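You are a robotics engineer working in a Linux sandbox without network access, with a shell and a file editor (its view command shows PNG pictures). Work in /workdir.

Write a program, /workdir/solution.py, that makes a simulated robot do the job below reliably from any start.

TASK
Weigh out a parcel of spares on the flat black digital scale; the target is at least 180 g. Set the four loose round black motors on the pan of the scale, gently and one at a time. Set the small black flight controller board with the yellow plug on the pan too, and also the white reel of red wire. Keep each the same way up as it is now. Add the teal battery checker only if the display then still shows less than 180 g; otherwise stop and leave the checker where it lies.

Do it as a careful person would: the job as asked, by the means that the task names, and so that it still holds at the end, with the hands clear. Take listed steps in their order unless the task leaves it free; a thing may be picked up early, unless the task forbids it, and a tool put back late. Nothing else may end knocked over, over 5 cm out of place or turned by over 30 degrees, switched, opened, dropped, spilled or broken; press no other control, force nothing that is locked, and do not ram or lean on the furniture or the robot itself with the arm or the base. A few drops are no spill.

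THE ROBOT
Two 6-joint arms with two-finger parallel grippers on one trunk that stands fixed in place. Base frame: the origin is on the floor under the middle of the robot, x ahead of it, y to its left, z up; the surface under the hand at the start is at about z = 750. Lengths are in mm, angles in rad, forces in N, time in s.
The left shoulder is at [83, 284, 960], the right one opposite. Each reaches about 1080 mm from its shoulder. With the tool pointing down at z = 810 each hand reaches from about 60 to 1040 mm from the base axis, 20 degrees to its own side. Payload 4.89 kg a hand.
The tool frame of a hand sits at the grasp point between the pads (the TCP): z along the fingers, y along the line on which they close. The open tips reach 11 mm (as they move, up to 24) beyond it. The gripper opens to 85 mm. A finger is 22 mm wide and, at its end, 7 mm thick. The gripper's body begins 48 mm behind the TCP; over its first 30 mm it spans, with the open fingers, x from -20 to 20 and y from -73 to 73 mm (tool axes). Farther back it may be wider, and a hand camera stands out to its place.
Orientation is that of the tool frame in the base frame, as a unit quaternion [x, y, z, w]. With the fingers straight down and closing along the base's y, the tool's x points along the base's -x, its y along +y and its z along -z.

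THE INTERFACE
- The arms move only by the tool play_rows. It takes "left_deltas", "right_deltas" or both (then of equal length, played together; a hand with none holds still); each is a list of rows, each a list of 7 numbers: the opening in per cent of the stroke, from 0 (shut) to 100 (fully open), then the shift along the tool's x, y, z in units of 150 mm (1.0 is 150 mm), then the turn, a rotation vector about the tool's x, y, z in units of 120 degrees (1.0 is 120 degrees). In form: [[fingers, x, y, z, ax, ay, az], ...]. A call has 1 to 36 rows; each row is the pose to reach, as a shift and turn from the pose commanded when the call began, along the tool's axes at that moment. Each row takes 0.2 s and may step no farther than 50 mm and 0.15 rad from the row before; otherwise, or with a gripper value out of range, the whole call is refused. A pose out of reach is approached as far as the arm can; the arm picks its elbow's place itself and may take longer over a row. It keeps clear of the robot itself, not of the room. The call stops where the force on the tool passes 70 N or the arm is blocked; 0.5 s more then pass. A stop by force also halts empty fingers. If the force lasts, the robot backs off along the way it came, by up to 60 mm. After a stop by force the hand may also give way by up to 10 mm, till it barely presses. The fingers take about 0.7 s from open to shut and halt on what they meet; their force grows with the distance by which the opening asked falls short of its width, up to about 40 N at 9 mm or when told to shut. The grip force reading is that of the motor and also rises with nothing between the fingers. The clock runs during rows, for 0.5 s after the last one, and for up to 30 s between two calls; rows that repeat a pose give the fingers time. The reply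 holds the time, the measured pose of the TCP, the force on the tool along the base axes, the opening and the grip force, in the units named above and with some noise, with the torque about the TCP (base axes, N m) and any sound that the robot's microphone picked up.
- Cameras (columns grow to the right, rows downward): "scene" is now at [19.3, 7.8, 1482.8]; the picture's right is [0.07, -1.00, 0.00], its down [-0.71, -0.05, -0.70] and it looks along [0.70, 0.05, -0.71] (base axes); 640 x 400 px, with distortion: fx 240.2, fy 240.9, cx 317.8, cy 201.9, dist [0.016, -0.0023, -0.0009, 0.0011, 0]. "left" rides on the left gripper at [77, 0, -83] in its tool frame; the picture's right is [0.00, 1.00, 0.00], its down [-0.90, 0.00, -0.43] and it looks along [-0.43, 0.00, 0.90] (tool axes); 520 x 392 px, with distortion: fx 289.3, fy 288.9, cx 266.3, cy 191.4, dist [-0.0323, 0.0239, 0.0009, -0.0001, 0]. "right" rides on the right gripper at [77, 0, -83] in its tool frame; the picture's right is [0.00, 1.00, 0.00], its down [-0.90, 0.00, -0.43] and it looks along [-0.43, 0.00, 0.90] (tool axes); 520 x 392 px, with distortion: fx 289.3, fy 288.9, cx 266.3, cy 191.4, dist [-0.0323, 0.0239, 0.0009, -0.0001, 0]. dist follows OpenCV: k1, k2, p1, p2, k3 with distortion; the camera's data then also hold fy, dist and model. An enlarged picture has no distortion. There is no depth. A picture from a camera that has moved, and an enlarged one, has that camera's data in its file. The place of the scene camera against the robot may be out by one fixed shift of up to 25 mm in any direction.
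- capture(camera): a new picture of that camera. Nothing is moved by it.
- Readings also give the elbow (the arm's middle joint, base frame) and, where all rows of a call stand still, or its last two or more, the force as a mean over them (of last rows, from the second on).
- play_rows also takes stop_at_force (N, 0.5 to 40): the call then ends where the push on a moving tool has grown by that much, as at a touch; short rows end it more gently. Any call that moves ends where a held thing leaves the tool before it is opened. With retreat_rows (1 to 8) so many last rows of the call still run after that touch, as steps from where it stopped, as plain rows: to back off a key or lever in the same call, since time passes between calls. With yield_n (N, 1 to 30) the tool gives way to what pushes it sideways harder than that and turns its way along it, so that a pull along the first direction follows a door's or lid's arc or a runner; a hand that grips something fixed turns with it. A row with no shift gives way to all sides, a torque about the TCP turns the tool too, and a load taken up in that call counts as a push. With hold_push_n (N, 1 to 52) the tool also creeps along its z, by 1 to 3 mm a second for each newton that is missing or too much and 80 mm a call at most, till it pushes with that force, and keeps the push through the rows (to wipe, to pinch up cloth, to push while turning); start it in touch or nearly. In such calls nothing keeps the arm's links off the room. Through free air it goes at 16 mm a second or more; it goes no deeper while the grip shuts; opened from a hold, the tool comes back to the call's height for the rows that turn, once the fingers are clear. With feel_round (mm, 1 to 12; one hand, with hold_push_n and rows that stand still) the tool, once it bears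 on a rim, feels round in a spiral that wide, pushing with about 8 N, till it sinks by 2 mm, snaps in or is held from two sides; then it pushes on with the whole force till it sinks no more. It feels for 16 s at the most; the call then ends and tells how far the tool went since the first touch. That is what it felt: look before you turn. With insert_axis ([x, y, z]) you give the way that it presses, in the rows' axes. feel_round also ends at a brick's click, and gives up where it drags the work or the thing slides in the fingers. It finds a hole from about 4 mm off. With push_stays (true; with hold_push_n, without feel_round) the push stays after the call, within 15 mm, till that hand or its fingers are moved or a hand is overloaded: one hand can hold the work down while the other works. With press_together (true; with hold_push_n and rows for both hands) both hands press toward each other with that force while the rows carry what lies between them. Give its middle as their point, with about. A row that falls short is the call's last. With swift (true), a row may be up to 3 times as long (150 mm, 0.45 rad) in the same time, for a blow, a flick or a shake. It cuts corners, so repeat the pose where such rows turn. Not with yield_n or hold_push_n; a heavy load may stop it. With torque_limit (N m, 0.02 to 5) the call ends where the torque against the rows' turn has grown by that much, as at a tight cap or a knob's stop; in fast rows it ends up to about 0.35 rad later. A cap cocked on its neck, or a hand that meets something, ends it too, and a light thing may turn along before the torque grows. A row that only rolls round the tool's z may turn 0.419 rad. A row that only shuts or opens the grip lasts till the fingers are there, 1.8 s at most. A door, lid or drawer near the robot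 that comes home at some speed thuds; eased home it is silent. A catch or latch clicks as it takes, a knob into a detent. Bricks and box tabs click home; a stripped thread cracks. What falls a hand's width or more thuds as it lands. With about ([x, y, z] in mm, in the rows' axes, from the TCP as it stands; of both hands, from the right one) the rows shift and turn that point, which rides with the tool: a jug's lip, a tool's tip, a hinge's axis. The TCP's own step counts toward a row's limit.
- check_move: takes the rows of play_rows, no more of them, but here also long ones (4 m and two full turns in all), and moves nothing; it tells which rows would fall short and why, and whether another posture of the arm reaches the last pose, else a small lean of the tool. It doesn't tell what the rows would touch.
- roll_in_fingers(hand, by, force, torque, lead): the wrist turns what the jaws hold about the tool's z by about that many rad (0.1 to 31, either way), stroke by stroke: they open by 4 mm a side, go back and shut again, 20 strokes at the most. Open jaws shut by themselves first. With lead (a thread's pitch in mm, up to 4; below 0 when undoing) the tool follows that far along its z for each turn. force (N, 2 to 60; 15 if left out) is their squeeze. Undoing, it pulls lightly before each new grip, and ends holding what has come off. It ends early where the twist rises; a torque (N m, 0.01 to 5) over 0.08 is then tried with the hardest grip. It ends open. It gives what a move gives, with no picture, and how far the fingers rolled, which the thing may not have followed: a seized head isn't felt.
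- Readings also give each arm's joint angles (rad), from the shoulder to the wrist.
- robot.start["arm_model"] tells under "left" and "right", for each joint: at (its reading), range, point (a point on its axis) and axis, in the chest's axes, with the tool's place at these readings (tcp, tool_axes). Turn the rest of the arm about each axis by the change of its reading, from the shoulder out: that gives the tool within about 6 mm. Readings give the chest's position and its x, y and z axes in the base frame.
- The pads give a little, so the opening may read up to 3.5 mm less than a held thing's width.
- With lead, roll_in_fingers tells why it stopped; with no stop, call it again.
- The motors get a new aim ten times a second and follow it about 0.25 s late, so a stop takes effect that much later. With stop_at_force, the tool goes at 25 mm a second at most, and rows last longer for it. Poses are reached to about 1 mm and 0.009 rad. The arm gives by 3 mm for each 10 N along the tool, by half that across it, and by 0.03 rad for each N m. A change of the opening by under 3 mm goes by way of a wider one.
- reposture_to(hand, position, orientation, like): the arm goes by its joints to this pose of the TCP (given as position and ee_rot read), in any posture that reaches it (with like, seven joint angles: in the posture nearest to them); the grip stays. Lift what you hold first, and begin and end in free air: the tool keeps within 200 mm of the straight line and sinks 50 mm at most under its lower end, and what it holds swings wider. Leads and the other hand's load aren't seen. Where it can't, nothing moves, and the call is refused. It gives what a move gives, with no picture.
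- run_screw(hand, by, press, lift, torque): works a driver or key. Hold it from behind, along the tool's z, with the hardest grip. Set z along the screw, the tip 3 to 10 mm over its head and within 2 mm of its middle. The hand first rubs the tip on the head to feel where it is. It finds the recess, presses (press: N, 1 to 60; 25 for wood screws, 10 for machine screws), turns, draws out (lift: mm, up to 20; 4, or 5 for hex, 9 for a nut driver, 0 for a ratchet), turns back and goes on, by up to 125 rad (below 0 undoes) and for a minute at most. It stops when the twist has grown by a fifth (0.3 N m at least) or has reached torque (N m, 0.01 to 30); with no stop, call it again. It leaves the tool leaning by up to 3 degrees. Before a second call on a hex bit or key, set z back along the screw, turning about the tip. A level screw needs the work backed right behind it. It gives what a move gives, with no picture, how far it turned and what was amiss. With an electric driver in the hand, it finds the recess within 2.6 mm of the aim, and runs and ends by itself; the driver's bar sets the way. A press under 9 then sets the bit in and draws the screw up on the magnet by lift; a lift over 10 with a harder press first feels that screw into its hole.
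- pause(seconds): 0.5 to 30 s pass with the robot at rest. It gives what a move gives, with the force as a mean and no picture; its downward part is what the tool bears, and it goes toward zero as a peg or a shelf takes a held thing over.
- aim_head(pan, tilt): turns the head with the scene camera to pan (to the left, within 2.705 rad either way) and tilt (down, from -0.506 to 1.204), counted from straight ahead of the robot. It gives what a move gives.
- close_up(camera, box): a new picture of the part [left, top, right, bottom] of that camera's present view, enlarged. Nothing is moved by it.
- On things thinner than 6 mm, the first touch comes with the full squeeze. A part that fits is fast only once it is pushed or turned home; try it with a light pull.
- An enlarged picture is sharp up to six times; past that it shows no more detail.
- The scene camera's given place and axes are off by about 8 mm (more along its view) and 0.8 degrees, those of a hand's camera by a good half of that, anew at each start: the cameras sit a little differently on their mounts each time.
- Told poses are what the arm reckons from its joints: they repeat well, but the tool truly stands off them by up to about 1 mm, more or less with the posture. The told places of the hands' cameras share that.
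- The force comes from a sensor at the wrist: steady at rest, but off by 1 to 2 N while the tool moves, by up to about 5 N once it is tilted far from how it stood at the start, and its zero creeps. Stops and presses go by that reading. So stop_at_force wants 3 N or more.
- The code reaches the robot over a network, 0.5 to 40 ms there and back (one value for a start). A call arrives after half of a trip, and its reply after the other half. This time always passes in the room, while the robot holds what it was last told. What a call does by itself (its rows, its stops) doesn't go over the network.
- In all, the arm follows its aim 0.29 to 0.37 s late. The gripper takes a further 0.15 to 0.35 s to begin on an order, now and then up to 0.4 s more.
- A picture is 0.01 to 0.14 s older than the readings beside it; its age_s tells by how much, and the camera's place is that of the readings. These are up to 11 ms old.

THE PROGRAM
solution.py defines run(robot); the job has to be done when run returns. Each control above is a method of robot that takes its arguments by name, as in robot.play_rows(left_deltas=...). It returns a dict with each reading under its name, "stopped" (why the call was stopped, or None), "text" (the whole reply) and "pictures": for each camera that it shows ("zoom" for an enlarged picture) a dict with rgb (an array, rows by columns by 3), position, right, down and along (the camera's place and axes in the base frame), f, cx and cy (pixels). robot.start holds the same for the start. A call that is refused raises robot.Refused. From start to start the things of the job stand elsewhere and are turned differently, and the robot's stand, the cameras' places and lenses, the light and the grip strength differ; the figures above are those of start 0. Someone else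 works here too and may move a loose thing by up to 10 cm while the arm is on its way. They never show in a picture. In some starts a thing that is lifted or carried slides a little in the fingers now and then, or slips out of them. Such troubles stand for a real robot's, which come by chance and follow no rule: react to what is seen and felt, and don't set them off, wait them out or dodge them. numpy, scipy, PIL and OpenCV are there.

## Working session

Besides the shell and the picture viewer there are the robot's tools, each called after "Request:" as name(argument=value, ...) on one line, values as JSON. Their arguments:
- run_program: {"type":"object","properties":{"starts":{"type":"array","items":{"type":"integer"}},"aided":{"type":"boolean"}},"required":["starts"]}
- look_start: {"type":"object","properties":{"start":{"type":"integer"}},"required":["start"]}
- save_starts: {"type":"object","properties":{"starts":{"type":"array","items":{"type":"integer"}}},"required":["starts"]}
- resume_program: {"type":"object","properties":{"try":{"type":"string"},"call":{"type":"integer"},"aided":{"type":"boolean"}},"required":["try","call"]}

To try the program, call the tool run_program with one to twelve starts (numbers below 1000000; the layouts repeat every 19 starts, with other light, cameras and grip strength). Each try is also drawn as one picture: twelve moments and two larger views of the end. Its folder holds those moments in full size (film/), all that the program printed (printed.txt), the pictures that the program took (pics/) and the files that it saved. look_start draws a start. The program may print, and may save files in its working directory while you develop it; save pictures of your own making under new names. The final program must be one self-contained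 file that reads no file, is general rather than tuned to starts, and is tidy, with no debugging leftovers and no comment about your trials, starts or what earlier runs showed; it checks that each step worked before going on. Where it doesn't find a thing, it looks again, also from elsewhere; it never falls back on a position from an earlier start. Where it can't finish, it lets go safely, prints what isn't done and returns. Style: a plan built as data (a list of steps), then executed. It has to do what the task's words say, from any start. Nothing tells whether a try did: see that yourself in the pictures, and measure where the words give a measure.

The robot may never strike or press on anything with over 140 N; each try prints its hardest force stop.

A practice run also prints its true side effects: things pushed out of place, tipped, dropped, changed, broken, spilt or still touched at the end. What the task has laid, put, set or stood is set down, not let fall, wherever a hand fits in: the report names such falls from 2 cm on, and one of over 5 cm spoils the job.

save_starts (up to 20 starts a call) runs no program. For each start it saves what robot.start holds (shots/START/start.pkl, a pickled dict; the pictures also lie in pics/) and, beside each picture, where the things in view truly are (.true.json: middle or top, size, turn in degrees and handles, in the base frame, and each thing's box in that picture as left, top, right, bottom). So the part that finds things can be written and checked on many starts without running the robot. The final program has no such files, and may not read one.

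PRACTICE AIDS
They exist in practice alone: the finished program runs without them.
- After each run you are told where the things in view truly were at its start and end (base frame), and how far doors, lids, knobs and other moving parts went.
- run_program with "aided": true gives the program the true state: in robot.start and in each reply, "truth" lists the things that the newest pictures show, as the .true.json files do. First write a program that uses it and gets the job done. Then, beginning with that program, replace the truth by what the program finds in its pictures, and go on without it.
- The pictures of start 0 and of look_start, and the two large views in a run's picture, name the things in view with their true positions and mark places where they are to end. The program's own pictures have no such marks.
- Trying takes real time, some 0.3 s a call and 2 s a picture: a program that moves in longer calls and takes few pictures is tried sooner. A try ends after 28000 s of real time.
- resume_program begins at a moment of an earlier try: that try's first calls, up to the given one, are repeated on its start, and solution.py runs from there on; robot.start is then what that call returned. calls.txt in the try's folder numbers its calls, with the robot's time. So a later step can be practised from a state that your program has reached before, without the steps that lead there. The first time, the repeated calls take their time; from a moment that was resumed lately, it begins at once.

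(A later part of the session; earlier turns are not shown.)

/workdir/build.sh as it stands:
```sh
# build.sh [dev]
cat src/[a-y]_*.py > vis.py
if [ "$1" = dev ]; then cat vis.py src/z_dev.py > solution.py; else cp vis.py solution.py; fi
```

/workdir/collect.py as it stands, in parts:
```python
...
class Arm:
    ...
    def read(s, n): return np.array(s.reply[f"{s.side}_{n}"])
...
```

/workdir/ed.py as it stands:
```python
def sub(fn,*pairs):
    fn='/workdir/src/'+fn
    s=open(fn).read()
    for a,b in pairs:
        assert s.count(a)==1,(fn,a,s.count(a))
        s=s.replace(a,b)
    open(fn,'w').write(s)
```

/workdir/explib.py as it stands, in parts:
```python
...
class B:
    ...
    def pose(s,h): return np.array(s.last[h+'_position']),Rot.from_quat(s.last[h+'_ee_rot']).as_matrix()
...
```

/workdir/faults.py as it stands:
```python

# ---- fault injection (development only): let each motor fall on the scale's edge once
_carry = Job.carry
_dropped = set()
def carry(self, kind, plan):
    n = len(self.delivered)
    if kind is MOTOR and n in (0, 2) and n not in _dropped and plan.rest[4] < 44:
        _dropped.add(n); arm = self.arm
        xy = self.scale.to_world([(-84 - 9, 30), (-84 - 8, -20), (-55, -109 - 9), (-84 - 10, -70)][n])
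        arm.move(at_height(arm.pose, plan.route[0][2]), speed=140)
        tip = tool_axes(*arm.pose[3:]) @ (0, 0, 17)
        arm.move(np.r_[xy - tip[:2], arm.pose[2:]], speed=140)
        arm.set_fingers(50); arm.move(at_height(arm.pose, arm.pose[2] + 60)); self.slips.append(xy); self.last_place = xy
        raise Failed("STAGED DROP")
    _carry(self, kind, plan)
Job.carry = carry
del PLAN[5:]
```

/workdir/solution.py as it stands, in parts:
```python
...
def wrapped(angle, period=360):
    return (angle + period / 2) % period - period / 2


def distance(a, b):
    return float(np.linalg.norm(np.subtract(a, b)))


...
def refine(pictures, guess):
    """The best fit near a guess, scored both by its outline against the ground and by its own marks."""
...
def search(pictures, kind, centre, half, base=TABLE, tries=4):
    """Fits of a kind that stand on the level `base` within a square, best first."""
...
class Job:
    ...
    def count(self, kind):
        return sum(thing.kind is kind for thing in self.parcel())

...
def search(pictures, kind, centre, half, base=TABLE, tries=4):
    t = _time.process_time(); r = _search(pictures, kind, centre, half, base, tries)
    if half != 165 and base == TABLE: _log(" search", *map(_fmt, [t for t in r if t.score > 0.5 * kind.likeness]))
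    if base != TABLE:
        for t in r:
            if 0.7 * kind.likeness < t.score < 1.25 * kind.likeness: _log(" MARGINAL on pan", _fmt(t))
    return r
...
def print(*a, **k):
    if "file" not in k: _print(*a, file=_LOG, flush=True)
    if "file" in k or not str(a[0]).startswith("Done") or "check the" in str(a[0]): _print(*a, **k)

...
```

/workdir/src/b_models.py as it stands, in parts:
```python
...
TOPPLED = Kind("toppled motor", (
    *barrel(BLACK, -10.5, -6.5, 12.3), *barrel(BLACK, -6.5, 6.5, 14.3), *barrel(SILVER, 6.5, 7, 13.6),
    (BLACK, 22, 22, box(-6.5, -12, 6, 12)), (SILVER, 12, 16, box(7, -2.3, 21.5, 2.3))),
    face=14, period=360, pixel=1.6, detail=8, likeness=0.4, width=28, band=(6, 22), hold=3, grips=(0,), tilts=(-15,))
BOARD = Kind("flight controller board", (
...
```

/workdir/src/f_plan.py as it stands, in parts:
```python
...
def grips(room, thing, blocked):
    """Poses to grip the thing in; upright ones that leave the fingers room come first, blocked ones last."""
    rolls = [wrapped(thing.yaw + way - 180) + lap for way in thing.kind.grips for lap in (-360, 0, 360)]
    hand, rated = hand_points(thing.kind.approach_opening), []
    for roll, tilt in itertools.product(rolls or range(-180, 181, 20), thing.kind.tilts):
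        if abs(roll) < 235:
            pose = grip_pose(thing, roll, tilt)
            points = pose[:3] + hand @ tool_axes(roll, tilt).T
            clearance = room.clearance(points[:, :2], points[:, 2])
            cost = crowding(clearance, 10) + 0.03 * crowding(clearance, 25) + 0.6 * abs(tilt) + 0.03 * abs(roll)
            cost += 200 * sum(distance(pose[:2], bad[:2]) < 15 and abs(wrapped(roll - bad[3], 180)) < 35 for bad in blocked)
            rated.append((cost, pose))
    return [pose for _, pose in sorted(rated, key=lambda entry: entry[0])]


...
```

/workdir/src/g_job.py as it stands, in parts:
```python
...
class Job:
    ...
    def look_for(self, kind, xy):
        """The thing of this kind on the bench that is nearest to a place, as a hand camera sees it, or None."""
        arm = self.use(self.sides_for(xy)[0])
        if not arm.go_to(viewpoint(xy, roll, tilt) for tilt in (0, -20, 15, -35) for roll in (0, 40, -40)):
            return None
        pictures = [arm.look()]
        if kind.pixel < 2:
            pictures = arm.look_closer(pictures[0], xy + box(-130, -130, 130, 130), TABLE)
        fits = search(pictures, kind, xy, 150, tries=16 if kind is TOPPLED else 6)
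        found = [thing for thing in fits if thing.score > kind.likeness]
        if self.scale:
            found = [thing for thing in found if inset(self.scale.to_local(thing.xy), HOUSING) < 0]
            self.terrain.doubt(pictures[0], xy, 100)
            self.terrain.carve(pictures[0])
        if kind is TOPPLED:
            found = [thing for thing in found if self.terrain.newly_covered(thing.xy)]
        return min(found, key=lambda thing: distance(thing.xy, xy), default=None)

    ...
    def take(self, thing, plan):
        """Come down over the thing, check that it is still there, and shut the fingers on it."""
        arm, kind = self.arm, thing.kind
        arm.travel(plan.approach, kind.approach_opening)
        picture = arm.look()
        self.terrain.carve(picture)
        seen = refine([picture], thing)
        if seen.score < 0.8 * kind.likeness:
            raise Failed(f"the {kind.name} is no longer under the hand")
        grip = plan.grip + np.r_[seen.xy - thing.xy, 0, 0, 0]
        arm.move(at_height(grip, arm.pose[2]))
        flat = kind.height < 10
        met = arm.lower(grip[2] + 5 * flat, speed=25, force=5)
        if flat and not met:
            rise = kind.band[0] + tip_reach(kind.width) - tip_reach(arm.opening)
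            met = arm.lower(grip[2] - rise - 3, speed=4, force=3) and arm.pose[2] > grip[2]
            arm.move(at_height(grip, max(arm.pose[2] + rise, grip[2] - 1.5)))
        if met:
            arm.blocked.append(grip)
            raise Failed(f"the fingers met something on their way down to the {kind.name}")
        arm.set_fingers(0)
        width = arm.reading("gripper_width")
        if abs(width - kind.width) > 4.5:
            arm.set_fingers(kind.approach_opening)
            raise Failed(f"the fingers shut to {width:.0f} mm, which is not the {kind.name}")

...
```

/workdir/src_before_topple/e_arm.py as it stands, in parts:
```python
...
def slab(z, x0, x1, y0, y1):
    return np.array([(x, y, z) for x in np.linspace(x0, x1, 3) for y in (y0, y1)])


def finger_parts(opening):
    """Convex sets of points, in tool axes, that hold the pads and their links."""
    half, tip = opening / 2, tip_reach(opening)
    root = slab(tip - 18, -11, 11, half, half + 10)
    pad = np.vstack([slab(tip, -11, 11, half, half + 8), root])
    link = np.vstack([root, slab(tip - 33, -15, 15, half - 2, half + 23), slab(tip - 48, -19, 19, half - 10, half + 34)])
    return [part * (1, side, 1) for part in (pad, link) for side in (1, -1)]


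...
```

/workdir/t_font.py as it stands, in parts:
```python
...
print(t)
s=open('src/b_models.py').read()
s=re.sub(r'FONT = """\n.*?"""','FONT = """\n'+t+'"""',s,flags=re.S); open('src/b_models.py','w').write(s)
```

```bash
cd /workdir && for s in 0 46; do echo == $s; grep -v "  play" runs/018_start$s/log.txt | cut -c1-250 | grep -v "^ search$" | head -70; done
```

```text
== 0
 hints scale [[559.0, 192.0]]
 search scale(545.7,196.0,y0,s0.83)
WEIGH 0 scale(541.0,197.3,y0,s0.85) []
Done: find and read the scale; 0 g.
 hints motor [[414.0, 47.0], [345.0, 114.0], [292.0, 162.0], [496.0, -51.0]]
 search motor(334.7,118.1,y13,s0.59) motor(401.5,53.3,y20,s0.52) motor(481.2,-41.9,y1,s0.48)
PLAN left motor(401.5,53.3,y20,s0.52) 2.3s 2 checks ([401.0, 53.0, 778.0, 0.0, 0.0], [500.0, 161.0, 812.0, 0.0, 0.0], [598.0, 268.0, 796.0, 0.0, 0.0], 'lift', 34)
 low motor(401.5,53.3,y20,s0.52) motor(401.0,53.1,y20,s0.52)
Trouble (set motor 1 of 4 on the pan): STAGED DROP.
WEIGH 0 scale(540.7,197.7,y0,s0.86) []
 search motor(335.1,118.6,y13,s0.53) motor(359.6,230.9,y25,s0.17)
 search motor(282.4,166.1,y32,s0.56) motor(334.2,118.4,y13,s0.54)
PLAN left motor(334.2,118.4,y13,s0.54) 2.4s 2 checks ([334.0, 118.0, 778.0, 0.0, 0.0], [466.0, 194.0, 812.0, 0.0, 0.0], [598.0, 269.0, 796.0, 0.0, 0.0], 'lift', 34)
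 low motor(334.2,118.4,y13,s0.54) motor(334.1,118.1,y13,s0.55)
WEIGH 31 scale(541.0,197.7,y0,s0.84) [('motor', [56.0, 72.0], 0.49)]
Done: set motor 1 of 4 on the pan; 31 g.
 search motor(282.5,166.2,y32,s0.56)
 search motor(282.6,166.3,y32,s0.53)
PLAN left motor(282.6,166.3,y32,s0.53) 1.6s 2 checks ([283.0, 166.0, 778.0, 0.0, 0.0], [445.0, 192.0, 812.0, 0.0, 0.0], [558.0, 269.0, 796.0, 0.0, 0.0], 'lift', 34)
 low motor(282.6,166.3,y32,s0.53) motor(282.0,166.1,y32,s0.53)
Trouble (set motor 2 of 4 on the pan): the fingers shut to 0 mm, which is not the motor.
 search motor(353.9,141.1,y1,s0.49)
 search motor(354.6,140.9,y1,s0.53) motor(436.3,231.9,y3,s0.17)
PLAN left motor(354.6,140.9,y1,s0.53) 2.4s 2 checks ([355.0, 141.0, 778.0, 0.0, 0.0], [456.0, 205.0, 812.0, 0.0, 0.0], [558.0, 269.0, 796.0, 0.0, 0.0], 'lift', 34)
 low motor(354.6,140.9,y1,s0.53) motor(354.0,140.9,y1,s0.52)
WEIGH 62 scale(540.3,197.3,y0,s0.84) [('motor', [18.0, 72.0], 0.52), ('motor', [57.0, 72.0], 0.49)]
Done: set motor 2 of 4 on the pan; 62 g.
 search motor(481.5,-42.5,y1,s0.48)
PLAN left motor(481.5,-42.5,y1,s0.48) 2.4s 2 checks ([481.0, -43.0, 778.0, 0.0, 0.0], [501.0, 113.0, 812.0, 0.0, 0.0], [521.0, 268.0, 796.0, 0.0, 0.0], 'lift', 34)
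 low motor(481.5,-42.5,y1,s0.48) motor(481.0,-43.0,y1,s0.48)
Trouble (set motor 3 of 4 on the pan): STAGED DROP.
WEIGH 62 scale(541.0,197.7,y0,s0.83) [('motor', [17.0, 71.0], 0.53), ('motor', [56.0, 72.0], 0.5)]
 search motor(485.3,72.1,y1,s0.47)
PLAN left motor(485.3,72.1,y1,s0.47) 2.6s 2 checks ([484.0, 79.0, 781.0, 100.0, 35.0], [500.0, 175.0, 815.0, 100.0, 35.0], [516.0, 272.0, 799.0, 150.0, 35.0], 'lift', 34)
 low motor(485.3,72.1,y1,s0.47) motor(485.7,71.7,y1,s0.50)
WEIGH 93 scale(540.7,197.7,y0,s0.84) [('motor', [-18.0, 71.0], 0.54), ('motor', [18.0, 71.0], 0.53), ('motor', [57.0, 71.0], 0.5)]
Done: set motor 3 of 4 on the pan; 93 g.
 hints motor [[630.0, 273.0]]
 search toppl(549.5,129.7,y266,s0.79) toppl(547.4,-48.2,y183,s0.77) toppl(518.6,129.6,y270,s0.73) toppl(431.3,228.5,y180,s0.72) toppl(571.0,94.2,y97,s0.68) toppl(516.5,93.1,y92,s0.63) toppl(597.4,51.8,y262,s0.58) toppl(550.7,63.5,y146,s0.55) toppl(60
 search toppl(543.6,-47.2,y183,s0.81) toppl(549.4,129.4,y267,s0.77) toppl(575.9,112.5,y180,s0.72) toppl(547.3,93.1,y87,s0.64) toppl(550.5,62.8,y145,s0.63) toppl(608.6,18.3,y141,s0.62) toppl(515.7,93.0,y95,s0.61) toppl(436.8,208.9,y227,s0.59) toppl(59
PLAN left toppl(550.5,62.8,y145,s0.63) 2.7s 2 checks ([544.0, 67.0, 782.0, -35.0, -15.0], [496.0, 113.0, 824.0, -35.0, 45.0], [487.0, 267.0, 798.0, -30.0, 45.0], 'lift', 43)
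 low toppl(550.5,62.8,y145,s0.63) toppl(545.5,61.5,y135,s0.36)
Trouble (set motor 4 of 4 on the pan): the fingers met something on their way down to the toppled motor.
 hints motor [[630.0, 273.0]]
 hints motor [[630.0, 273.0]]
 search toppl(549.7,129.8,y266,s0.79) toppl(547.4,-48.2,y178,s0.77) toppl(431.3,228.6,y180,s0.73) toppl(518.6,129.7,y270,s0.72) toppl(571.0,94.3,y96,s0.67) toppl(516.5,93.3,y93,s0.64) toppl(550.7,63.5,y148,s0.55) toppl(608.3,20.9,y146,s0.54) toppl(58
 search toppl(543.5,-47.2,y182,s0.81) toppl(549.4,129.4,y266,s0.77) toppl(575.7,112.9,y181,s0.72) toppl(550.4,62.8,y146,s0.63) toppl(608.1,18.0,y141,s0.62) toppl(514.0,93.1,y89,s0.62) toppl(435.8,209.3,y228,s0.59) toppl(592.1,-35.0,y86,s0.58) toppl(5
PLAN left toppl(550.4,62.8,y146,s0.63) 1.7s 2 checks ([544.0, 67.0, 782.0, -34.0, -15.0], [471.0, 163.0, 824.0, -34.0, 45.0], [487.0, 267.0, 798.0, -30.0, 45.0], 'lift', 43)
 low toppl(550.4,62.8,y146,s0.63) toppl(545.4,61.5,y135,s0.37)
Trouble (set motor 4 of 4 on the pan): the fingers met something on their way down to the toppled motor.
 hints motor [[630.0, 273.0]]
 hints motor [[630.0, 273.0]]
 search toppl(549.8,129.7,y266,s0.79) toppl(547.5,-48.5,y184,s0.77) toppl(431.4,228.6,y180,s0.72) toppl(518.7,129.6,y269,s0.72) toppl(571.1,94.1,y97,s0.68) toppl(516.6,93.1,y93,s0.64) toppl(597.8,51.7,y262,s0.58) toppl(550.7,63.0,y148,s0.55) toppl(60
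 search toppl(541.1,-47.2,y182,s0.75) toppl(563.8,127.9,y269,s0.67) toppl(435.7,206.8,y232,s0.61) toppl(606.4,19.1,y143,s0.61) toppl(544.6,92.7,y86,s0.61) toppl(513.7,92.6,y90,s0.58) toppl(593.2,-35.3,y83,s0.58) toppl(568.4,-62.5,y190,s0.56) toppl(54
PLAN right toppl(548.4,62.1,y146,s0.56) 2.6s 2 checks ([542.0, 66.0, 782.0, -34.0, -15.0], [495.0, 113.0, 824.0, -34.0, 45.0], [487.0, 267.0, 798.0, -30.0, 45.0], 'lift', 43)
 low toppl(548.4,62.1,y146,s0.56) toppl(544.3,67.1,y145,s0.31)
Trouble (set motor 4 of 4 on the pan): the toppled motor is no longer under the hand.
 hints motor [[630.0, 273.0]]
 hints motor [[630.0, 273.0]]
 search toppl(549.7,129.6,y266,s0.79) toppl(547.4,-48.3,y183,s0.77) toppl(431.4,228.5,y180,s0.72) toppl(518.3,129.4,y270,s0.72) toppl(570.6,94.1,y95,s0.69) toppl(516.5,93.0,y93,s0.64) toppl(597.4,51.8,y262,s0.58) toppl(550.7,63.5,y146,s0.54) toppl(57
 search toppl(540.9,-47.4,y182,s0.75) toppl(605.9,18.4,y142,s0.60) toppl(545.8,92.2,y89,s0.60) toppl(512.9,92.5,y89,s0.58) toppl(568.3,-62.0,y193,s0.57) toppl(435.9,207.3,y235,s0.57) toppl(589.5,-34.9,y87,s0.57) toppl(651.4,-72.1,y177,s0.55) toppl(59
 search toppl(432.2,228.6,y180,s0.78) toppl(547.9,295.7,y266,s0.73) toppl(464.2,324.1,y266,s0.65) toppl(389.8,323.7,y269,s0.63) toppl(526.2,95.8,y99,s0.59) toppl(545.4,129.8,y285,s0.57) toppl(327.8,333.8,y94,s0.29) toppl(471.7,105.9,y20,s0.28) toppl(
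PLAN left toppl(432.2,228.6,y180,s0.78) 2.4s 2 checks ([425.0, 229.0, 782.0, 0.0, -15.0], [487.0, 248.0, 814.0, 0.0, 45.0], [487.0, 267.0, 798.0, -30.0, 45.0], 'lift', 33)
 low toppl(432.2,228.6,y180,s0.78) toppl(435.7,226.6,y173,s0.47)
WEIGH 124 scale(540.3,197.7,y0,s0.84) [('motor', [-64.0, 76.0], 0.61), ('motor', [-18.0, 71.0], 0.55), ('motor', [18.0, 71.0], 0.52), ('motor', [57.0, 72.0], 0.51)]
Done: set motor 4 of 4 on the pan; 124 g.
== 46
 hints scale [[579.0, 197.0]]
 search scale(587.7,200.3,y1,s0.84)
WEIGH 0 scale(590.0,198.0,y0,s0.82) []
Done: find and read the scale; 0 g.
 hints motor [[393.0, 170.0], [491.0, -31.0], [317.0, 45.0], [444.0, -99.0]]
 search motor(407.0,172.9,y19,s0.59) motor(328.8,50.5,y28,s0.47)
PLAN left motor(407.0,172.9,y19,s0.59) 2.2s 2 checks ([407.0, 173.0, 778.0, 0.0, 0.0], [477.0, 121.0, 812.0, 0.0, 0.0], [647.0, 269.0, 796.0, 0.0, 0.0], 'lift', 34)
 low motor(407.0,172.9,y19,s0.59) motor(406.8,172.7,y19,s0.57)
Trouble (set motor 1 of 4 on the pan): STAGED DROP.
WEIGH 0 scale(590.3,197.7,y0,s0.80) []
 hints motor [[491.0, -31.0], [317.0, 45.0], [444.0, -99.0]]
 search motor(501.1,-28.6,y7,s0.57) motor(452.9,-94.3,y8,s0.52)
PLAN left motor(501.1,-28.6,y7,s0.57) 1.7s 2 checks ([501.0, -29.0, 778.0, 0.0, 0.0], [549.0, 120.0, 812.0, 0.0, 0.0], [647.0, 269.0, 796.0, 0.0, 0.0], 'lift', 34)
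 low motor(501.1,-28.6,y7,s0.57) motor(500.6,-28.3,y7,s0.55)
WEIGH 31 scale(589.7,198.0,y0,s0.80) [('motor', [57.0, 72.0], 0.56)]
Done: set motor 1 of 4 on the pan; 31 g.
 search motor(329.2,49.9,y28,s0.57)
PLAN left motor(329.2,49.9,y28,s0.57) 2.4s 2 checks ([329.0, 50.0, 778.0, 0.0, 0.0], [468.0, 134.0, 812.0, 0.0, 0.0], [607.0, 269.0, 796.0, 0.0, 0.0], 'lift', 34)
 low motor(329.2,49.9,y28,s0.57) motor(328.6,49.7,y28,s0.57)
WEIGH 62 scale(590.0,197.7,y0,s0.79) [('motor', [57.0, 72.0], 0.57), ('motor', [18.0, 72.0], 0.55)]
Done: set motor 2 of 4 on the pan; 62 g.
 search motor(454.4,-96.2,y9,s0.52)
PLAN right motor(454.4,-96.2,y9,s0.52) 2.5s 2 checks ([454.0, -96.0, 778.0, 0.0, 0.0], [513.0, 86.0, 812.0, 0.0, 0.0], [571.0, 269.0, 796.0, 0.0, 0.0], 'lift', 34)
 low motor(454.4,-96.2,y9,s0.52) motor(453.6,-96.2,y8,s0.50)
Trouble (set motor 3 of 4 on the pan): STAGED DROP.
WEIGH 62 scale(591.0,195.7,y0,s0.79) [('motor', [58.0, 73.0], 0.49), ('motor', [18.0, 73.0], 0.46)]
 search motor(535.5,70.7,y11,s0.57)
PLAN left motor(535.5,70.7,y11,s0.57) 2.5s 2 checks ([534.0, 79.0, 780.0, 100.0, 43.0], [555.0, 176.0, 814.0, 100.0, 43.0], [576.0, 274.0, 798.0, 60.0, 43.0], 'lift', 34)
 low motor(535.5,70.7,y11,s0.57) motor(535.1,70.4,y11,s0.60)
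WEIGH 93 scale(590.3,197.7,y0,s0.79) [('motor', [-18.0, 70.0], 0.59), ('motor', [23.0, 73.0], 0.56), ('motor', [57.0, 72.0], 0.55)]
Done: set motor 3 of 4 on the pan; 93 g.
 hints motor []
 search toppl(596.4,-49.0,y184,s0.75) toppl(599.7,129.9,y266,s0.74) toppl(567.9,129.7,y271,s0.70) toppl(620.8,94.8,y96,s0.66) toppl(566.1,93.7,y93,s0.65) toppl(647.3,50.7,y261,s0.60) toppl(658.0,21.7,y148,s0.59) toppl(489.9,224.5,y196,s0.56) toppl(62
 search toppl(592.2,-47.4,y183,s0.78) toppl(615.4,129.3,y268,s0.69) toppl(657.2,17.8,y139,s0.66) toppl(600.5,63.7,y144,s0.61) toppl(641.7,-35.0,y84,s0.60) toppl(564.9,93.6,y92,s0.59) toppl(619.6,-62.1,y192,s0.57) toppl(646.5,48.4,y294,s0.51) toppl(49
PLAN left toppl(600.5,63.7,y144,s0.61) 2.7s 2 checks ([594.0, 68.0, 782.0, -36.0, -15.0], [521.0, 238.0, 824.0, -60.0, 45.0], [537.0, 265.0, 798.0, -60.0, 45.0], 'lift', 43)
 low toppl(600.5,63.7,y144,s0.61) toppl(596.3,67.3,y139,s0.32)
Trouble (set motor 4 of 4 on the pan): the fingers met something on their way down to the toppled motor.
 hints motor []
 hints motor []
 search toppl(596.5,-49.1,y183,s0.75) toppl(599.9,129.6,y265,s0.75) toppl(567.7,129.6,y271,s0.70) toppl(565.9,93.6,y91,s0.65) toppl(596.5,93.9,y84,s0.64) toppl(647.3,50.7,y261,s0.60) toppl(658.0,21.3,y147,s0.57) toppl(489.8,224.9,y197,s0.56) toppl(62
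 search toppl(599.1,295.5,y264,s0.68) toppl(513.2,323.8,y267,s0.62) toppl(433.7,323.8,y269,s0.61) toppl(396.0,323.8,y271,s0.60) toppl(472.7,323.8,y267,s0.60) toppl(596.0,129.4,y278,s0.55) toppl(489.5,225.0,y198,s0.51) toppl(578.4,95.4,y97,s0.49) topp
PLAN left toppl(489.5,225.0,y198,s0.51) 2.4s 2 checks ([482.0, 223.0, 782.0, 18.0, -15.0], [490.0, 221.0, 814.0, -30.0, 45.0], [537.0, 267.0, 798.0, -30.0, 45.0], 'lift', 33)
 low toppl(489.5,225.0,y198,s0.51) toppl(493.6,222.2,y186,s0.30)
Trouble (set motor 4 of 4 on the pan): the toppled motor is no longer under the hand.
 hints motor []
 hints motor []
 search toppl(596.5,-49.0,y183,s0.76) toppl(599.9,129.7,y265,s0.74) toppl(620.7,94.7,y96,s0.65) toppl(566.3,93.7,y93,s0.64) toppl(647.3,50.5,y261,s0.60) toppl(658.0,22.0,y148,s0.59) toppl(489.8,224.6,y197,s0.56) toppl(626.1,-67.6,y185,s0.55) toppl(60
 search toppl(592.1,-47.9,y183,s0.77) toppl(599.4,129.3,y266,s0.73) toppl(657.5,17.8,y139,s0.65) toppl(600.0,63.0,y145,s0.61) toppl(563.7,93.4,y90,s0.61) toppl(641.1,-35.1,y88,s0.59) toppl(619.4,-62.3,y192,s0.56) toppl(513.1,163.8,y180,s0.52) toppl(6
PLAN left toppl(600.0,63.0,y145,s0.61) 2.6s 2 checks ([594.0, 67.0, 782.0, -35.0, -15.0], [545.0, 239.0, 854.0, -35.0, 45.0], [537.0, 267.0, 798.0, -30.0, 45.0], 'lift', 73)
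 low toppl(600.0,63.0,y145,s0.61) toppl(595.9,66.5,y143,s0.33)
Trouble (set motor 4 of 4 on the pan): the fingers met something on their way down to the toppled motor.
 hints motor []
 hints motor []
 search toppl(596.5,-48.8,y183,s0.75) toppl(599.9,129.9,y265,s0.75) toppl(597.1,94.0,y86,s0.65) toppl(566.3,93.9,y93,s0.64) toppl(647.9,50.9,y260,s0.59) toppl(658.0,21.7,y148,s0.58) toppl(489.8,224.9,y197,s0.56) toppl(626.4,-67.9,y184,s0.54) toppl(63
 search toppl(599.7,295.6,y263,s0.68) toppl(434.0,323.7,y269,s0.60) toppl(469.9,323.7,y267,s0.60) toppl(383.5,323.7,y271,s0.59) toppl(506.1,323.8,y266,s0.58) toppl(595.2,129.4,y281,s0.58) toppl(569.6,96.0,y92,s0.57) toppl(489.9,224.9,y198,s0.50) topp
PLAN left toppl(489.9,224.9,y198,s0.50) 2.4s 2 checks ([483.0, 223.0, 782.0, 18.0, -15.0], [491.0, 221.0, 814.0, -30.0, 45.0], [537.0, 267.0, 798.0, -30.0, 45.0], 'lift', 33)
 low toppl(489.9,224.9,y198,s0.50) toppl(493.3,222.7,y188,s0.32)
Trouble (set motor 4 of 4 on the pan): the toppled motor is no longer under the hand.
 hints motor []
 hints motor []
 search toppl(596.5,-49.1,y183,s0.76) toppl(599.4,129.6,y266,s0.75) toppl(621.0,94.4,y97,s0.65) toppl(566.1,93.5,y93,s0.64) toppl(647.4,50.4,y261,s0.62) toppl(658.0,21.7,y148,s0.60) toppl(489.9,224.2,y196,s0.55) toppl(626.3,-67.9,y186,s0.55) toppl(60
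 search toppl(593.2,-50.1,y183,s0.79) toppl(601.6,128.0,y264,s0.75) toppl(627.2,111.7,y182,s0.69) toppl(659.8,16.6,y141,s0.65) toppl(598.5,91.8,y87,s0.63) toppl(644.0,-38.2,y82,s0.61) toppl(564.8,92.3,y88,s0.60) toppl(620.9,-65.3,y191,s0.56) toppl(49
 search toppl(596.4,295.9,y267,s0.65) toppl(536.3,324.1,y266,s0.63) toppl(434.4,324.0,y269,s0.60) toppl(396.4,324.0,y271,s0.60) toppl(474.5,324.1,y267,s0.59) toppl(596.0,129.8,y278,s0.55) toppl(575.2,96.1,y97,s0.52) toppl(489.2,225.5,y199,s0.51) topp
PLAN left toppl(489.2,225.5,y199,s0.51) 2.3s 2 checks ([482.0, 223.0, 782.0, 19.0, -15.0], [540.0, 247.0, 814.0, -6.0, 45.0], [537.0, 267.0, 798.0, -30.0, 45.0], 'lift', 33)
 low toppl(489.2,225.5,y199,s0.51) toppl(493.1,222.7,y188,s0.29)
Trouble (set motor 4 of 4 on the pan): the toppled motor is no longer under the hand.
 hints motor []
 hints motor []
 search toppl(596.7,-49.2,y183,s0.76) toppl(599.9,129.5,y265,s0.74) toppl(567.9,129.5,y271,s0.70) toppl(619.2,94.2,y90,s0.65) toppl(566.6,93.4,y94,s0.64) toppl(647.3,50.4,y261,s0.61) toppl(656.4,19.1,y142,s0.61) toppl(489.9,224.4,y196,s0.56) toppl(62
 search toppl(593.5,-50.0,y182,s0.79) toppl(601.7,128.3,y264,s0.74) toppl(627.3,112.0,y182,s0.69) toppl(568.4,128.3,y274,s0.66) toppl(659.3,15.8,y139,s0.66) toppl(643.7,-38.0,y84,s0.63) toppl(598.9,92.1,y87,s0.63) toppl(564.9,92.5,y88,s0.59) toppl(62
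```

```bash
cd /workdir && python3 - <<'EOF'
from ed import sub
sub('g_job.py',
('''        fits = search(pictures, kind, xy, 150, tries=16 if kind is TOPPLED else 6)
        found = [thing for thing in fits if thing.score > kind.likeness]
''','''        fits = search(pictures, kind, xy, 40 if kind is TOPPLED else 150, tries=6)
        found = [thing for thing in fits if thing.score > kind.likeness]
'''),
('''        seen = refine([picture], thing)
''','''        seen = thing if kind is TOPPLED else refine([picture], thing)
'''))
sub('b_models.py',("detail=8, likeness=0.4, width=28, band=(6, 22)","detail=8, likeness=0.45, width=28, band=(6, 22)"))
sub('e_arm.py',
('''    link = np.vstack([root, slab(tip - 33, -15, 15, half - 2, half + 23), slab(tip - 48, -19, 19, half - 10, half + 34)])
''','''    link = np.vstack([root, slab(tip - 33, -15, 15, half - 2, half + 23),
                      slab(tip - 48, -19, 19, half - 10, half + 34)])
'''))
sub('f_plan.py',
('''            cost += 200 * sum(distance(pose[:2], bad[:2]) < 15 and abs(wrapped(roll - bad[3], 180)) < 35 for bad in blocked)
''','''            cost += 200 * sum(distance(pose[:2], bad[:2]) < 15 and abs(wrapped(roll - bad[3], 180)) < 35
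                              for bad in blocked)
'''))
EOF
sh build.sh dev && cat faults.py >> solution.py && python3 -c "import solution"; rm -f log.txt; awk 'length>120{print FILENAME": "FNR": "length}' src/[a-y]_*.py
```

```text
(no output)
```

Request:
run_program(starts=[46,0])

```text
start 46: the program ran to its end; ended at 382 s after 214 calls; force stops 0; side effects: none; picture: runs/019_start46/film.png
truly, at the start (base frame, mm): wire reel middle [336.0, -263.0, 764.0], turned 87.0 degrees; digital scale pan top [590.0, 215.0, 768.0], turned 0.0 degrees; flight controller board middle [962.0, 128.0, 754.0], turned -86.0 degrees; spare motor middle [501.0, -29.0, 752.0], turned 87.0 degrees; spare motor middle [453.0, -95.0, 752.0], turned -151.0 degrees; spare motor middle [329.0, 49.0, 752.0], turned -92.0 degrees; pitch stick middle [639.0, -134.0, 804.0], turned to 0.0 degrees (shut -25.0, open 25.0); radio power switch middle [609.0, -93.0, 799.0], turned to -18.0 degrees (shut -18.0, open 18.0); pitch stick gimbal middle [639.0, -134.0, 786.0], turned to -0.0 degrees (shut -22.0, open 22.0); throttle stick middle [621.0, -48.0, 802.0], turned to -25.0 degrees (shut -25.0, open 25.0); battery pack middle [610.0, -215.0, 764.0], turned -4.0 degrees; radio controller middle [646.0, -89.0, 769.0], turned -84.0 degrees; throttle stick gimbal middle [629.0, -47.0, 786.0], turned to -0.0 degrees (shut -22.0, open 22.0); arm switch middle [665.0, -35.0, 799.0], turned to -18.0 degrees (shut -18.0, open 18.0); battery pack middle [608.0, -272.0, 766.0], turned 3.0 degrees; black battery wire middle [679.0, -215.0, 758.0]
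truly, at the end (base frame, mm): wire reel middle [336.0, -263.0, 764.0], turned 87.0 degrees; digital scale pan top [590.0, 215.0, 768.0], turned 0.0 degrees; flight controller board middle [962.0, 128.0, 754.0], turned -86.0 degrees; spare motor middle [611.0, 268.0, 770.0], turned 90.0 degrees; spare motor middle [569.0, 266.0, 770.0], turned -122.0 degrees; spare motor middle [647.0, 269.0, 770.0], turned -80.0 degrees; flux brush middle [575.0, -426.0, 758.0], turned 88.0 degrees; spare motor's bell middle [533.0, 268.0, 780.0], turned to -0.1 degrees (shut 0.0, open 360.0); spare motor's bell middle [569.0, 266.0, 780.0], turned to 0.7 degrees (shut 0.0, open 360.0); spare motor's bell middle [611.0, 268.0, 780.0], turned to 0.4 degrees (shut 0.0, open 360.0); speed controller board middle [650.0, -460.0, 753.0], turned -82.0 degrees; battery pack middle [608.0, -272.0, 766.0], turned 3.0 degrees; blue prop nut middle [701.0, 448.0, 789.0], turned -90.0 degrees; soldering iron cord middle [660.0, -536.0, 757.0]; yellow propeller middle [697.0, 460.0, 784.0], turned -90.0 degrees; spare motor's bell middle [647.0, 269.0, 780.0], turned to -0.2 degrees (shut 0.0, open 360.0)
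truly, parts that move: pitch stick turns from -25 (shut) to 25 (open) degrees: 0 at the start, 0 to 0 on the way, 0 at the end; radio power switch turns from -18 (shut) to 18 (open) degrees: -18 at the start, -18 to -18 on the way, -18 at the end; pitch stick gimbal turns from -22 (shut) to 22 (open) degrees: -0 at the start, -0 to -0 on the way, -0 at the end; throttle stick turns from -25 (shut) to 25 (open) degrees: -25 at the start, -25 to -25 on the way, -25 at the end; throttle stick gimbal turns from -22 (shut) to 22 (open) degrees: -0 at the start, -0 to -0 on the way, -0 at the end; arm switch turns from -18 (shut) to 18 (open) degrees: -18 at the start, -18 to -18 on the way, -18 at the end; spare motor's bell turns from 0 (shut) to 360 (open) degrees: 0 at the start, -0.2 to 0.5 on the way, 0 at the end; rear right motor turns from 0 (shut) to 360 (open) degrees: -0 at the start, -0 to -0 on the way, -0 at the end
Trouble (set motor 1 of 4 on the pan): the left arm was stopped: stopped in row 7 (left hand): the held thing left the tool; the commanded pose is now the measured one.
Trouble (set motor 3 of 4 on the pan): STAGED DROP.

start 0: the program ran to its end; ended at 404 s after 239 calls; force stops 0; side effects: none; picture: runs/019_start0/film.png
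truly, at the start (base frame, mm): wire reel middle [345.0, -279.0, 764.0], turned -63.0 degrees; digital scale pan top [540.0, 215.0, 768.0], turned 0.0 degrees; flight controller board middle [897.0, 125.0, 754.0], turned 59.0 degrees; spare motor middle [481.0, -43.0, 752.0], turned 162.0 degrees; spare motor middle [282.0, 166.0, 752.0], turned -128.0 degrees; pitch stick middle [589.0, -134.0, 804.0], turned to 0.0 degrees (shut -25.0, open 25.0); pitch stick gimbal middle [589.0, -134.0, 786.0], turned to -0.0 degrees (shut -22.0, open 22.0); radio power switch middle [559.0, -93.0, 799.0], turned to -18.0 degrees (shut -18.0, open 18.0); power supply switch middle [759.0, -289.0, 866.0], turned to -18.0 degrees (shut -18.0, open 18.0); battery pack middle [560.0, -215.0, 764.0], turned -4.0 degrees; black battery wire middle [629.0, -215.0, 758.0]; red battery wire middle [628.0, -225.0, 758.0]; battery pack middle [558.0, -272.0, 766.0], turned 3.0 degrees; black battery wire middle [628.0, -263.0, 758.0]; throttle stick middle [571.0, -48.0, 802.0], turned to -25.0 degrees (shut -25.0, open 25.0); red battery wire middle [629.0, -274.0, 758.0]
truly, at the end (base frame, mm): wire reel middle [345.0, -279.0, 764.0], turned -63.0 degrees; digital scale pan top [540.0, 215.0, 768.0], turned 0.0 degrees; flight controller board middle [897.0, 125.0, 754.0], turned 59.0 degrees; spare motor middle [526.0, 269.0, 770.0], turned 64.0 degrees; spare motor middle [483.0, 276.0, 770.0], turned -166.0 degrees; spare motor middle [598.0, 268.0, 770.0], turned -27.0 degrees; spare motor middle [557.0, 269.0, 770.0], turned -128.0 degrees; flux brush middle [525.0, -426.0, 758.0], turned 88.0 degrees; spare motor's bell middle [483.0, 276.0, 780.0], turned to -0.2 degrees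 (shut 0.0, open 360.0); spare motor's bell middle [526.0, 269.0, 780.0], turned to 0.2 degrees (shut 0.0, open 360.0); speed controller board middle [600.0, -460.0, 753.0], turned -82.0 degrees; spare motor's bell middle [557.0, 269.0, 780.0], turned to -0.0 degrees (shut 0.0, open 360.0); blue prop nut middle [651.0, 448.0, 789.0], turned -90.0 degrees; yellow propeller middle [647.0, 460.0, 784.0], turned -90.0 degrees; soldering iron cord middle [610.0, -536.0, 757.0]; battery pack middle [558.0, -272.0, 766.0], turned 3.0 degrees
truly, parts that move: pitch stick turns from -25 (shut) to 25 (open) degrees: 0 at the start, 0 to 0 on the way, 0 at the end; pitch stick gimbal turns from -22 (shut) to 22 (open) degrees: -0 at the start, -0 to -0 on the way, -0 at the end; radio power switch turns from -18 (shut) to 18 (open) degrees: -18 at the start, -18 to -18 on the way, -18 at the end; power supply switch turns from -18 (shut) to 18 (open) degrees: -18 at the start, -18 to -18 on the way, -18 at the end; throttle stick turns from -25 (shut) to 25 (open) degrees: -25 at the start, -25 to -25 on the way, -25 at the end; rear right motor turns from 0 (shut) to 360 (open) degrees: -0 at the start, -0 to -0 on the way, -0 at the end; digital scale tare button slides from 0 (shut) to 2 (open) mm: -0 at the start, -0 to -0 on the way, -0 at the end; spare motor's bell turns from 0 (shut) to 360 (open) degrees: 0 at the start, 0 to 0.2 on the way, 0.2 at the end
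Trouble (set motor 1 of 4 on the pan): STAGED DROP.
Trouble (set motor 3 of 4 on the pan): STAGED DROP.
```

```bash
cd /workdir && for s in 0 46; do echo == $s; grep -v "  play" runs/019_start$s/log.txt | cut -c1-200 | grep -E "toppl|Trouble|WEIGH"; done; sh build.sh && python3 -m pyflakes solution.py 2>/dev/null; grep -n "^$" solution.py | awk -F: 'NR>1 && $1==p+1{c++; if(c>=2) print "3 blank lines at", $1} $1!=p+1{c=0} {p=$1}'; wc -l solution.py; sed -n '/^class Job/,/def weigh/p' solution.py
```

```text
== 0
WEIGH 0 scale(541.0,197.7,y0,s0.86) []
Trouble (set motor 1 of 4 on the pan): STAGED DROP.
WEIGH 0 scale(541.3,197.3,y0,s0.86) []
WEIGH 31 scale(541.0,197.3,y0,s0.85) [('motor', [58.0, 71.0], 0.49)]
WEIGH 62 scale(542.0,197.0,y-1,s0.84) [('motor', [15.0, 73.0], 0.51), ('motor', [56.0, 73.0], 0.48)]
Trouble (set motor 3 of 4 on the pan): STAGED DROP.
WEIGH 62 scale(541.0,197.3,y0,s0.83) [('motor', [17.0, 72.0], 0.52), ('motor', [58.0, 71.0], 0.49)]
WEIGH 93 scale(542.0,197.3,y-1,s0.85) [('motor', [-21.0, 71.0], 0.53), ('motor', [15.0, 72.0], 0.52), ('motor', [56.0, 72.0], 0.5)]
 search toppl(516.9,93.2,y92,s0.64) toppl(468.4,61.7,y38,s0.46)
 search toppl(432.2,229.7,y176,s0.76) toppl(427.9,187.5,y67,s0.49) toppl(415.6,262.7,y349,s0.32) toppl(474.0,247.5,y3,s0.23) toppl(475.4,190.7,y-22,s0.23)
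PLAN left toppl(432.2,229.7,y176,s0.76) 2.2s 2 checks ([425.0, 230.0, 782.0, -4.0, -15.0], [437.0, 223.0, 814.0, -4.0, 45.0], [488.0, 266.0, 798.0, -61.0, 45.0], 'lift', 33)
WEIGH 124 scale(541.0,197.3,y0,s0.85) [('motor', [-57.0, 79.0], 0.58), ('motor', [-14.0, 73.0], 0.54), ('motor', [17.0, 72.0], 0.51), ('motor', [58.0, 71.0], 0.5)]
== 46
WEIGH 0 scale(590.0,197.3,y0,s0.82) []
Trouble (set motor 1 of 4 on the pan): the left arm was stopped: stopped in row 7 (left hand): the held thing left the tool; the commanded pose is now the measured one.
WEIGH 0 scale(590.3,197.7,y0,s0.83) []
WEIGH 31 scale(590.0,197.3,y0,s0.80) [('motor', [57.0, 73.0], 0.51)]
WEIGH 62 scale(590.0,197.3,y0,s0.81) [('motor', [17.0, 72.0], 0.56), ('motor', [57.0, 73.0], 0.53)]
Trouble (set motor 3 of 4 on the pan): STAGED DROP.
WEIGH 62 scale(590.0,197.7,y0,s0.78) [('motor', [17.0, 72.0], 0.56), ('motor', [57.0, 73.0], 0.53)]
WEIGH 93 scale(590.3,197.3,y0,s0.81) [('motor', [-22.0, 69.0], 0.6), ('motor', [21.0, 72.0], 0.57), ('motor', [57.0, 73.0], 0.51)]
WEIGH 124 scale(591.0,196.0,y0,s0.82) [('motor', [-56.0, 71.0], 0.59), ('motor', [-20.0, 69.0], 0.56), ('motor', [22.0, 71.0], 0.55), ('motor', [58.0, 72.0], 0.48)]
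3 blank lines at 212
3 blank lines at 213
1200 solution.py
class Job:
    """What is known of the bench, and the steps that can be taken on it."""

    def __init__(self, robot):
        self.robot = robot
        self.arms = {side: Arm(robot, side) for side in ("left", "right")}
        self.arm = self.arms["left"]
        self.terrain = Terrain()
        self.overview = []       # the head camera's pictures
        self.hints = {}          # for each kind, places where they show one
        self.scouted = []        # places that have been looked at from both sides
        self.delivered = []      # kinds and places of the things that were set down on the pan
        self.last_place = None   # where the thing that is being fetched was last seen or held
        self.slips = []          # places where a motor has left the fingers
        self.scale = None
        self.load, self.grams = [], None
        self.weighed = False     # whether load and grams are up to date

    # -------- looking

    def survey(self):
        """Picture the whole bench with the head camera, the arms out of its way."""
        for arm in self.arms.values():
            arm.park()
        self.robot.aim_head(pan=0, tilt=0.98)
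        whole = Picture(self.robot.capture(camera="scene")["pictures"]["scene"])
        parts = [whole.box_round(box(x, y, x + 330, y + 500), TABLE + 15) for x in (130, 450, 770) for y in (-580, -80)]
        zooms = [self.robot.close_up(camera="scene", box=part)["pictures"]["zoom"] for part in parts if part]
        self.overview, self.hints = [whole, *map(Picture, zooms)], {}

    def hints_for(self, kind):
        if kind not in self.hints:
            fits = best_first(fit for block in grid((620, -80), 320, 320).reshape(-1, 2)
                              for fit in search(self.overview, kind, block, 165))
            fits = [fit for fit in fits if fit.score > 0.8 * kind.likeness]
            if self.scale:
                fits = [fit for fit in fits if inset(self.scale.to_local(fit.xy), HOUSING) < 25]
                fits.sort(key=lambda fit: distance(fit.xy, self.scale.xy) if fit.score > kind.likeness else np.inf)
            self.hints[kind] = [fit.xy for fit in fits]
        return self.hints[kind]

    def searches(self, kind):
        """What to look for and where: at its last place, where the head camera sees one, then all over the bench."""
        if self.last_place is not None:
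            yield kind, self.last_place
            self.survey()
        for _ in range(2):
            hints = self.hints_for(kind)
            while hints:
                yield kind, hints.pop(0)
            self.survey()
        if kind is MOTOR:
            yield from ((TOPPLED, place) for place in self.slips[::-1])
        for row, y in enumerate(range(280, -500, -185)):
            yield from ((kind, np.array([x, y])) for x in range(250, 1000, 180)[::(-1) ** row])

    def use(self, side):
        """Change to this arm; its camera is calibrated once the scale is known."""
        if side != self.arm.side:
            self.arm.park()
            self.arm = self.arms[side]
        if self.scale and self.arm.camera_error is None:
            self.calibrate()
        return self.arm

    def sides_for(self, xy):
        """The arm on the side of a place comes first, unless it has been blocked there more than once."""
        sides = ("left", "right") if xy[1] > -0.2 * xy[0] else ("right", "left")
        return sorted(sides, key=lambda side: sum(distance(bad[:2], xy) < 30 for bad in self.arms[side].blocked) // 2)

    def calibrate(self):
        arm, centre, shots = self.arm, self.scale.xy * (1, 0.5), []
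        for roll, tilt in ((-80, 0), (0, -20), (80, 0), (0, 15)):
            if arm.go_to(viewpoint(centre, roll * part, tilt, 290 - 2.5 * tilt) for part in (1, 0.6)):
                shots.append(arm.look())
        arm.camera_error = camera_error(shots, centre)
        for shot in shots:
            shot.correct(arm.camera_error)
            self.terrain.carve(shot)

    def scout(self, xy):
        """Look across the way from a place to the scale from both sides, to learn how high things stand there."""
        for place in np.linspace(xy, self.scale.xy, 2 + int(distance(xy, self.scale.xy) // 200))[-2::-1]:
            if all(distance(place, done) > 110 for done in self.scouted):
                for roll in (-75, 75):
                    if self.arm.go_to(viewpoint(place, roll * part, -14, 300) for part in (1, 0.7, 0.4)):
                        self.terrain.carve(self.arm.look())
                self.scouted.append(place)

    def look_for(self, kind, xy):
        """The thing of this kind on the bench that is nearest to a place, as a hand camera sees it, or None."""
        arm = self.use(self.sides_for(xy)[0])
        if not arm.go_to(viewpoint(xy, roll, tilt) for tilt in (0, -20, 15, -35) for roll in (0, 40, -40)):
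            return None
        pictures = [arm.look()]
        if kind.pixel < 2:
            pictures = arm.look_closer(pictures[0], xy + box(-130, -130, 130, 130), TABLE)
        fits = search(pictures, kind, xy, 40 if kind is TOPPLED else 150, tries=6)
        found = [thing for thing in fits if thing.score > kind.likeness]
        if self.scale:
            found = [thing for thing in found if inset(self.scale.to_local(thing.xy), HOUSING) < 0]
            self.terrain.doubt(pictures[0], xy, 100)
            self.terrain.carve(pictures[0])
        if kind is TOPPLED:
            found = [thing for thing in found if self.terrain.newly_covered(thing.xy)]
        return min(found, key=lambda thing: distance(thing.xy, xy), default=None)

    def find(self, kind):
        for thing in self.load:
            if thing.kind is kind and thing not in self.parcel():
                return thing
        for sought, place in self.searches(kind):
            thing = self.look_for(sought, place)
            if thing and distance(thing.xy, place) > 50:
                thing = self.look_for(sought, thing.xy)
            if thing:
                return thing
        raise Lost(f"no {kind.name} is to be seen")

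    def weigh(self):
```

```bash
cd /workdir && python3 - <<'EOF'
import glob,re
for f in sorted(glob.glob('src/[a-y]_*.py')):
    s=open(f).read()
    s=s.rstrip('\n')+'\n'
    open(f,'w').write(s)
EOF
sh build.sh && python3 - <<'EOF'
import re,ast
s=open('/workdir/solution.py').read()
print('triple blanks',len(re.findall(r'\n\n\n\n',s)), 'max len',max(map(len,s.split('\n'))), 'lines', s.count('\n'))
tree=ast.parse(s)
names=[n.name for n in ast.walk(tree) if isinstance(n,(ast.FunctionDef,ast.ClassDef))]+[t.id for n in tree.body if isinstance(n,ast.Assign) for tt in n.targets for t in ast.walk(tt) if isinstance(t,ast.Name)]+[a.asname or a.name for n in tree.body if isinstance(n,(ast.Import,ast.ImportFrom)) for a in n.names]
print('used once only:',[n for n in names if len(re.findall(r'\b'+re.escape(n)+r'\b',s))<2])
print([l for l in s.split('\n') if re.search(r'open\(|pickle|truth|debug|STAGED|start \d|\btrial\b',l)])
EOF
rm -rf src_final; cp -r src src_final; md5sum solution.py; ls log.txt 2>/dev/null
```

```text
triple blanks 0 max len 120 lines 1196
used once only: []
['        trial = replace(guess, yaw=yaw, score=0.0)', '        _, mask, origin = drawing(trial, eye, pixel, WOOD)', '            return trial', '        local = trial.to_local(cells[under])', '            return trial', '        template = features(drawing(trial, eye, pixel, ground)[0], kind.detail / pixel)', '        return replace(trial, xy=guess.xy + ((np.array(at) - 2) / 5 - slack) * pixel, score=math.sqrt(score))']
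d665a8e5ec04f277354df730443af914  solution.py
```

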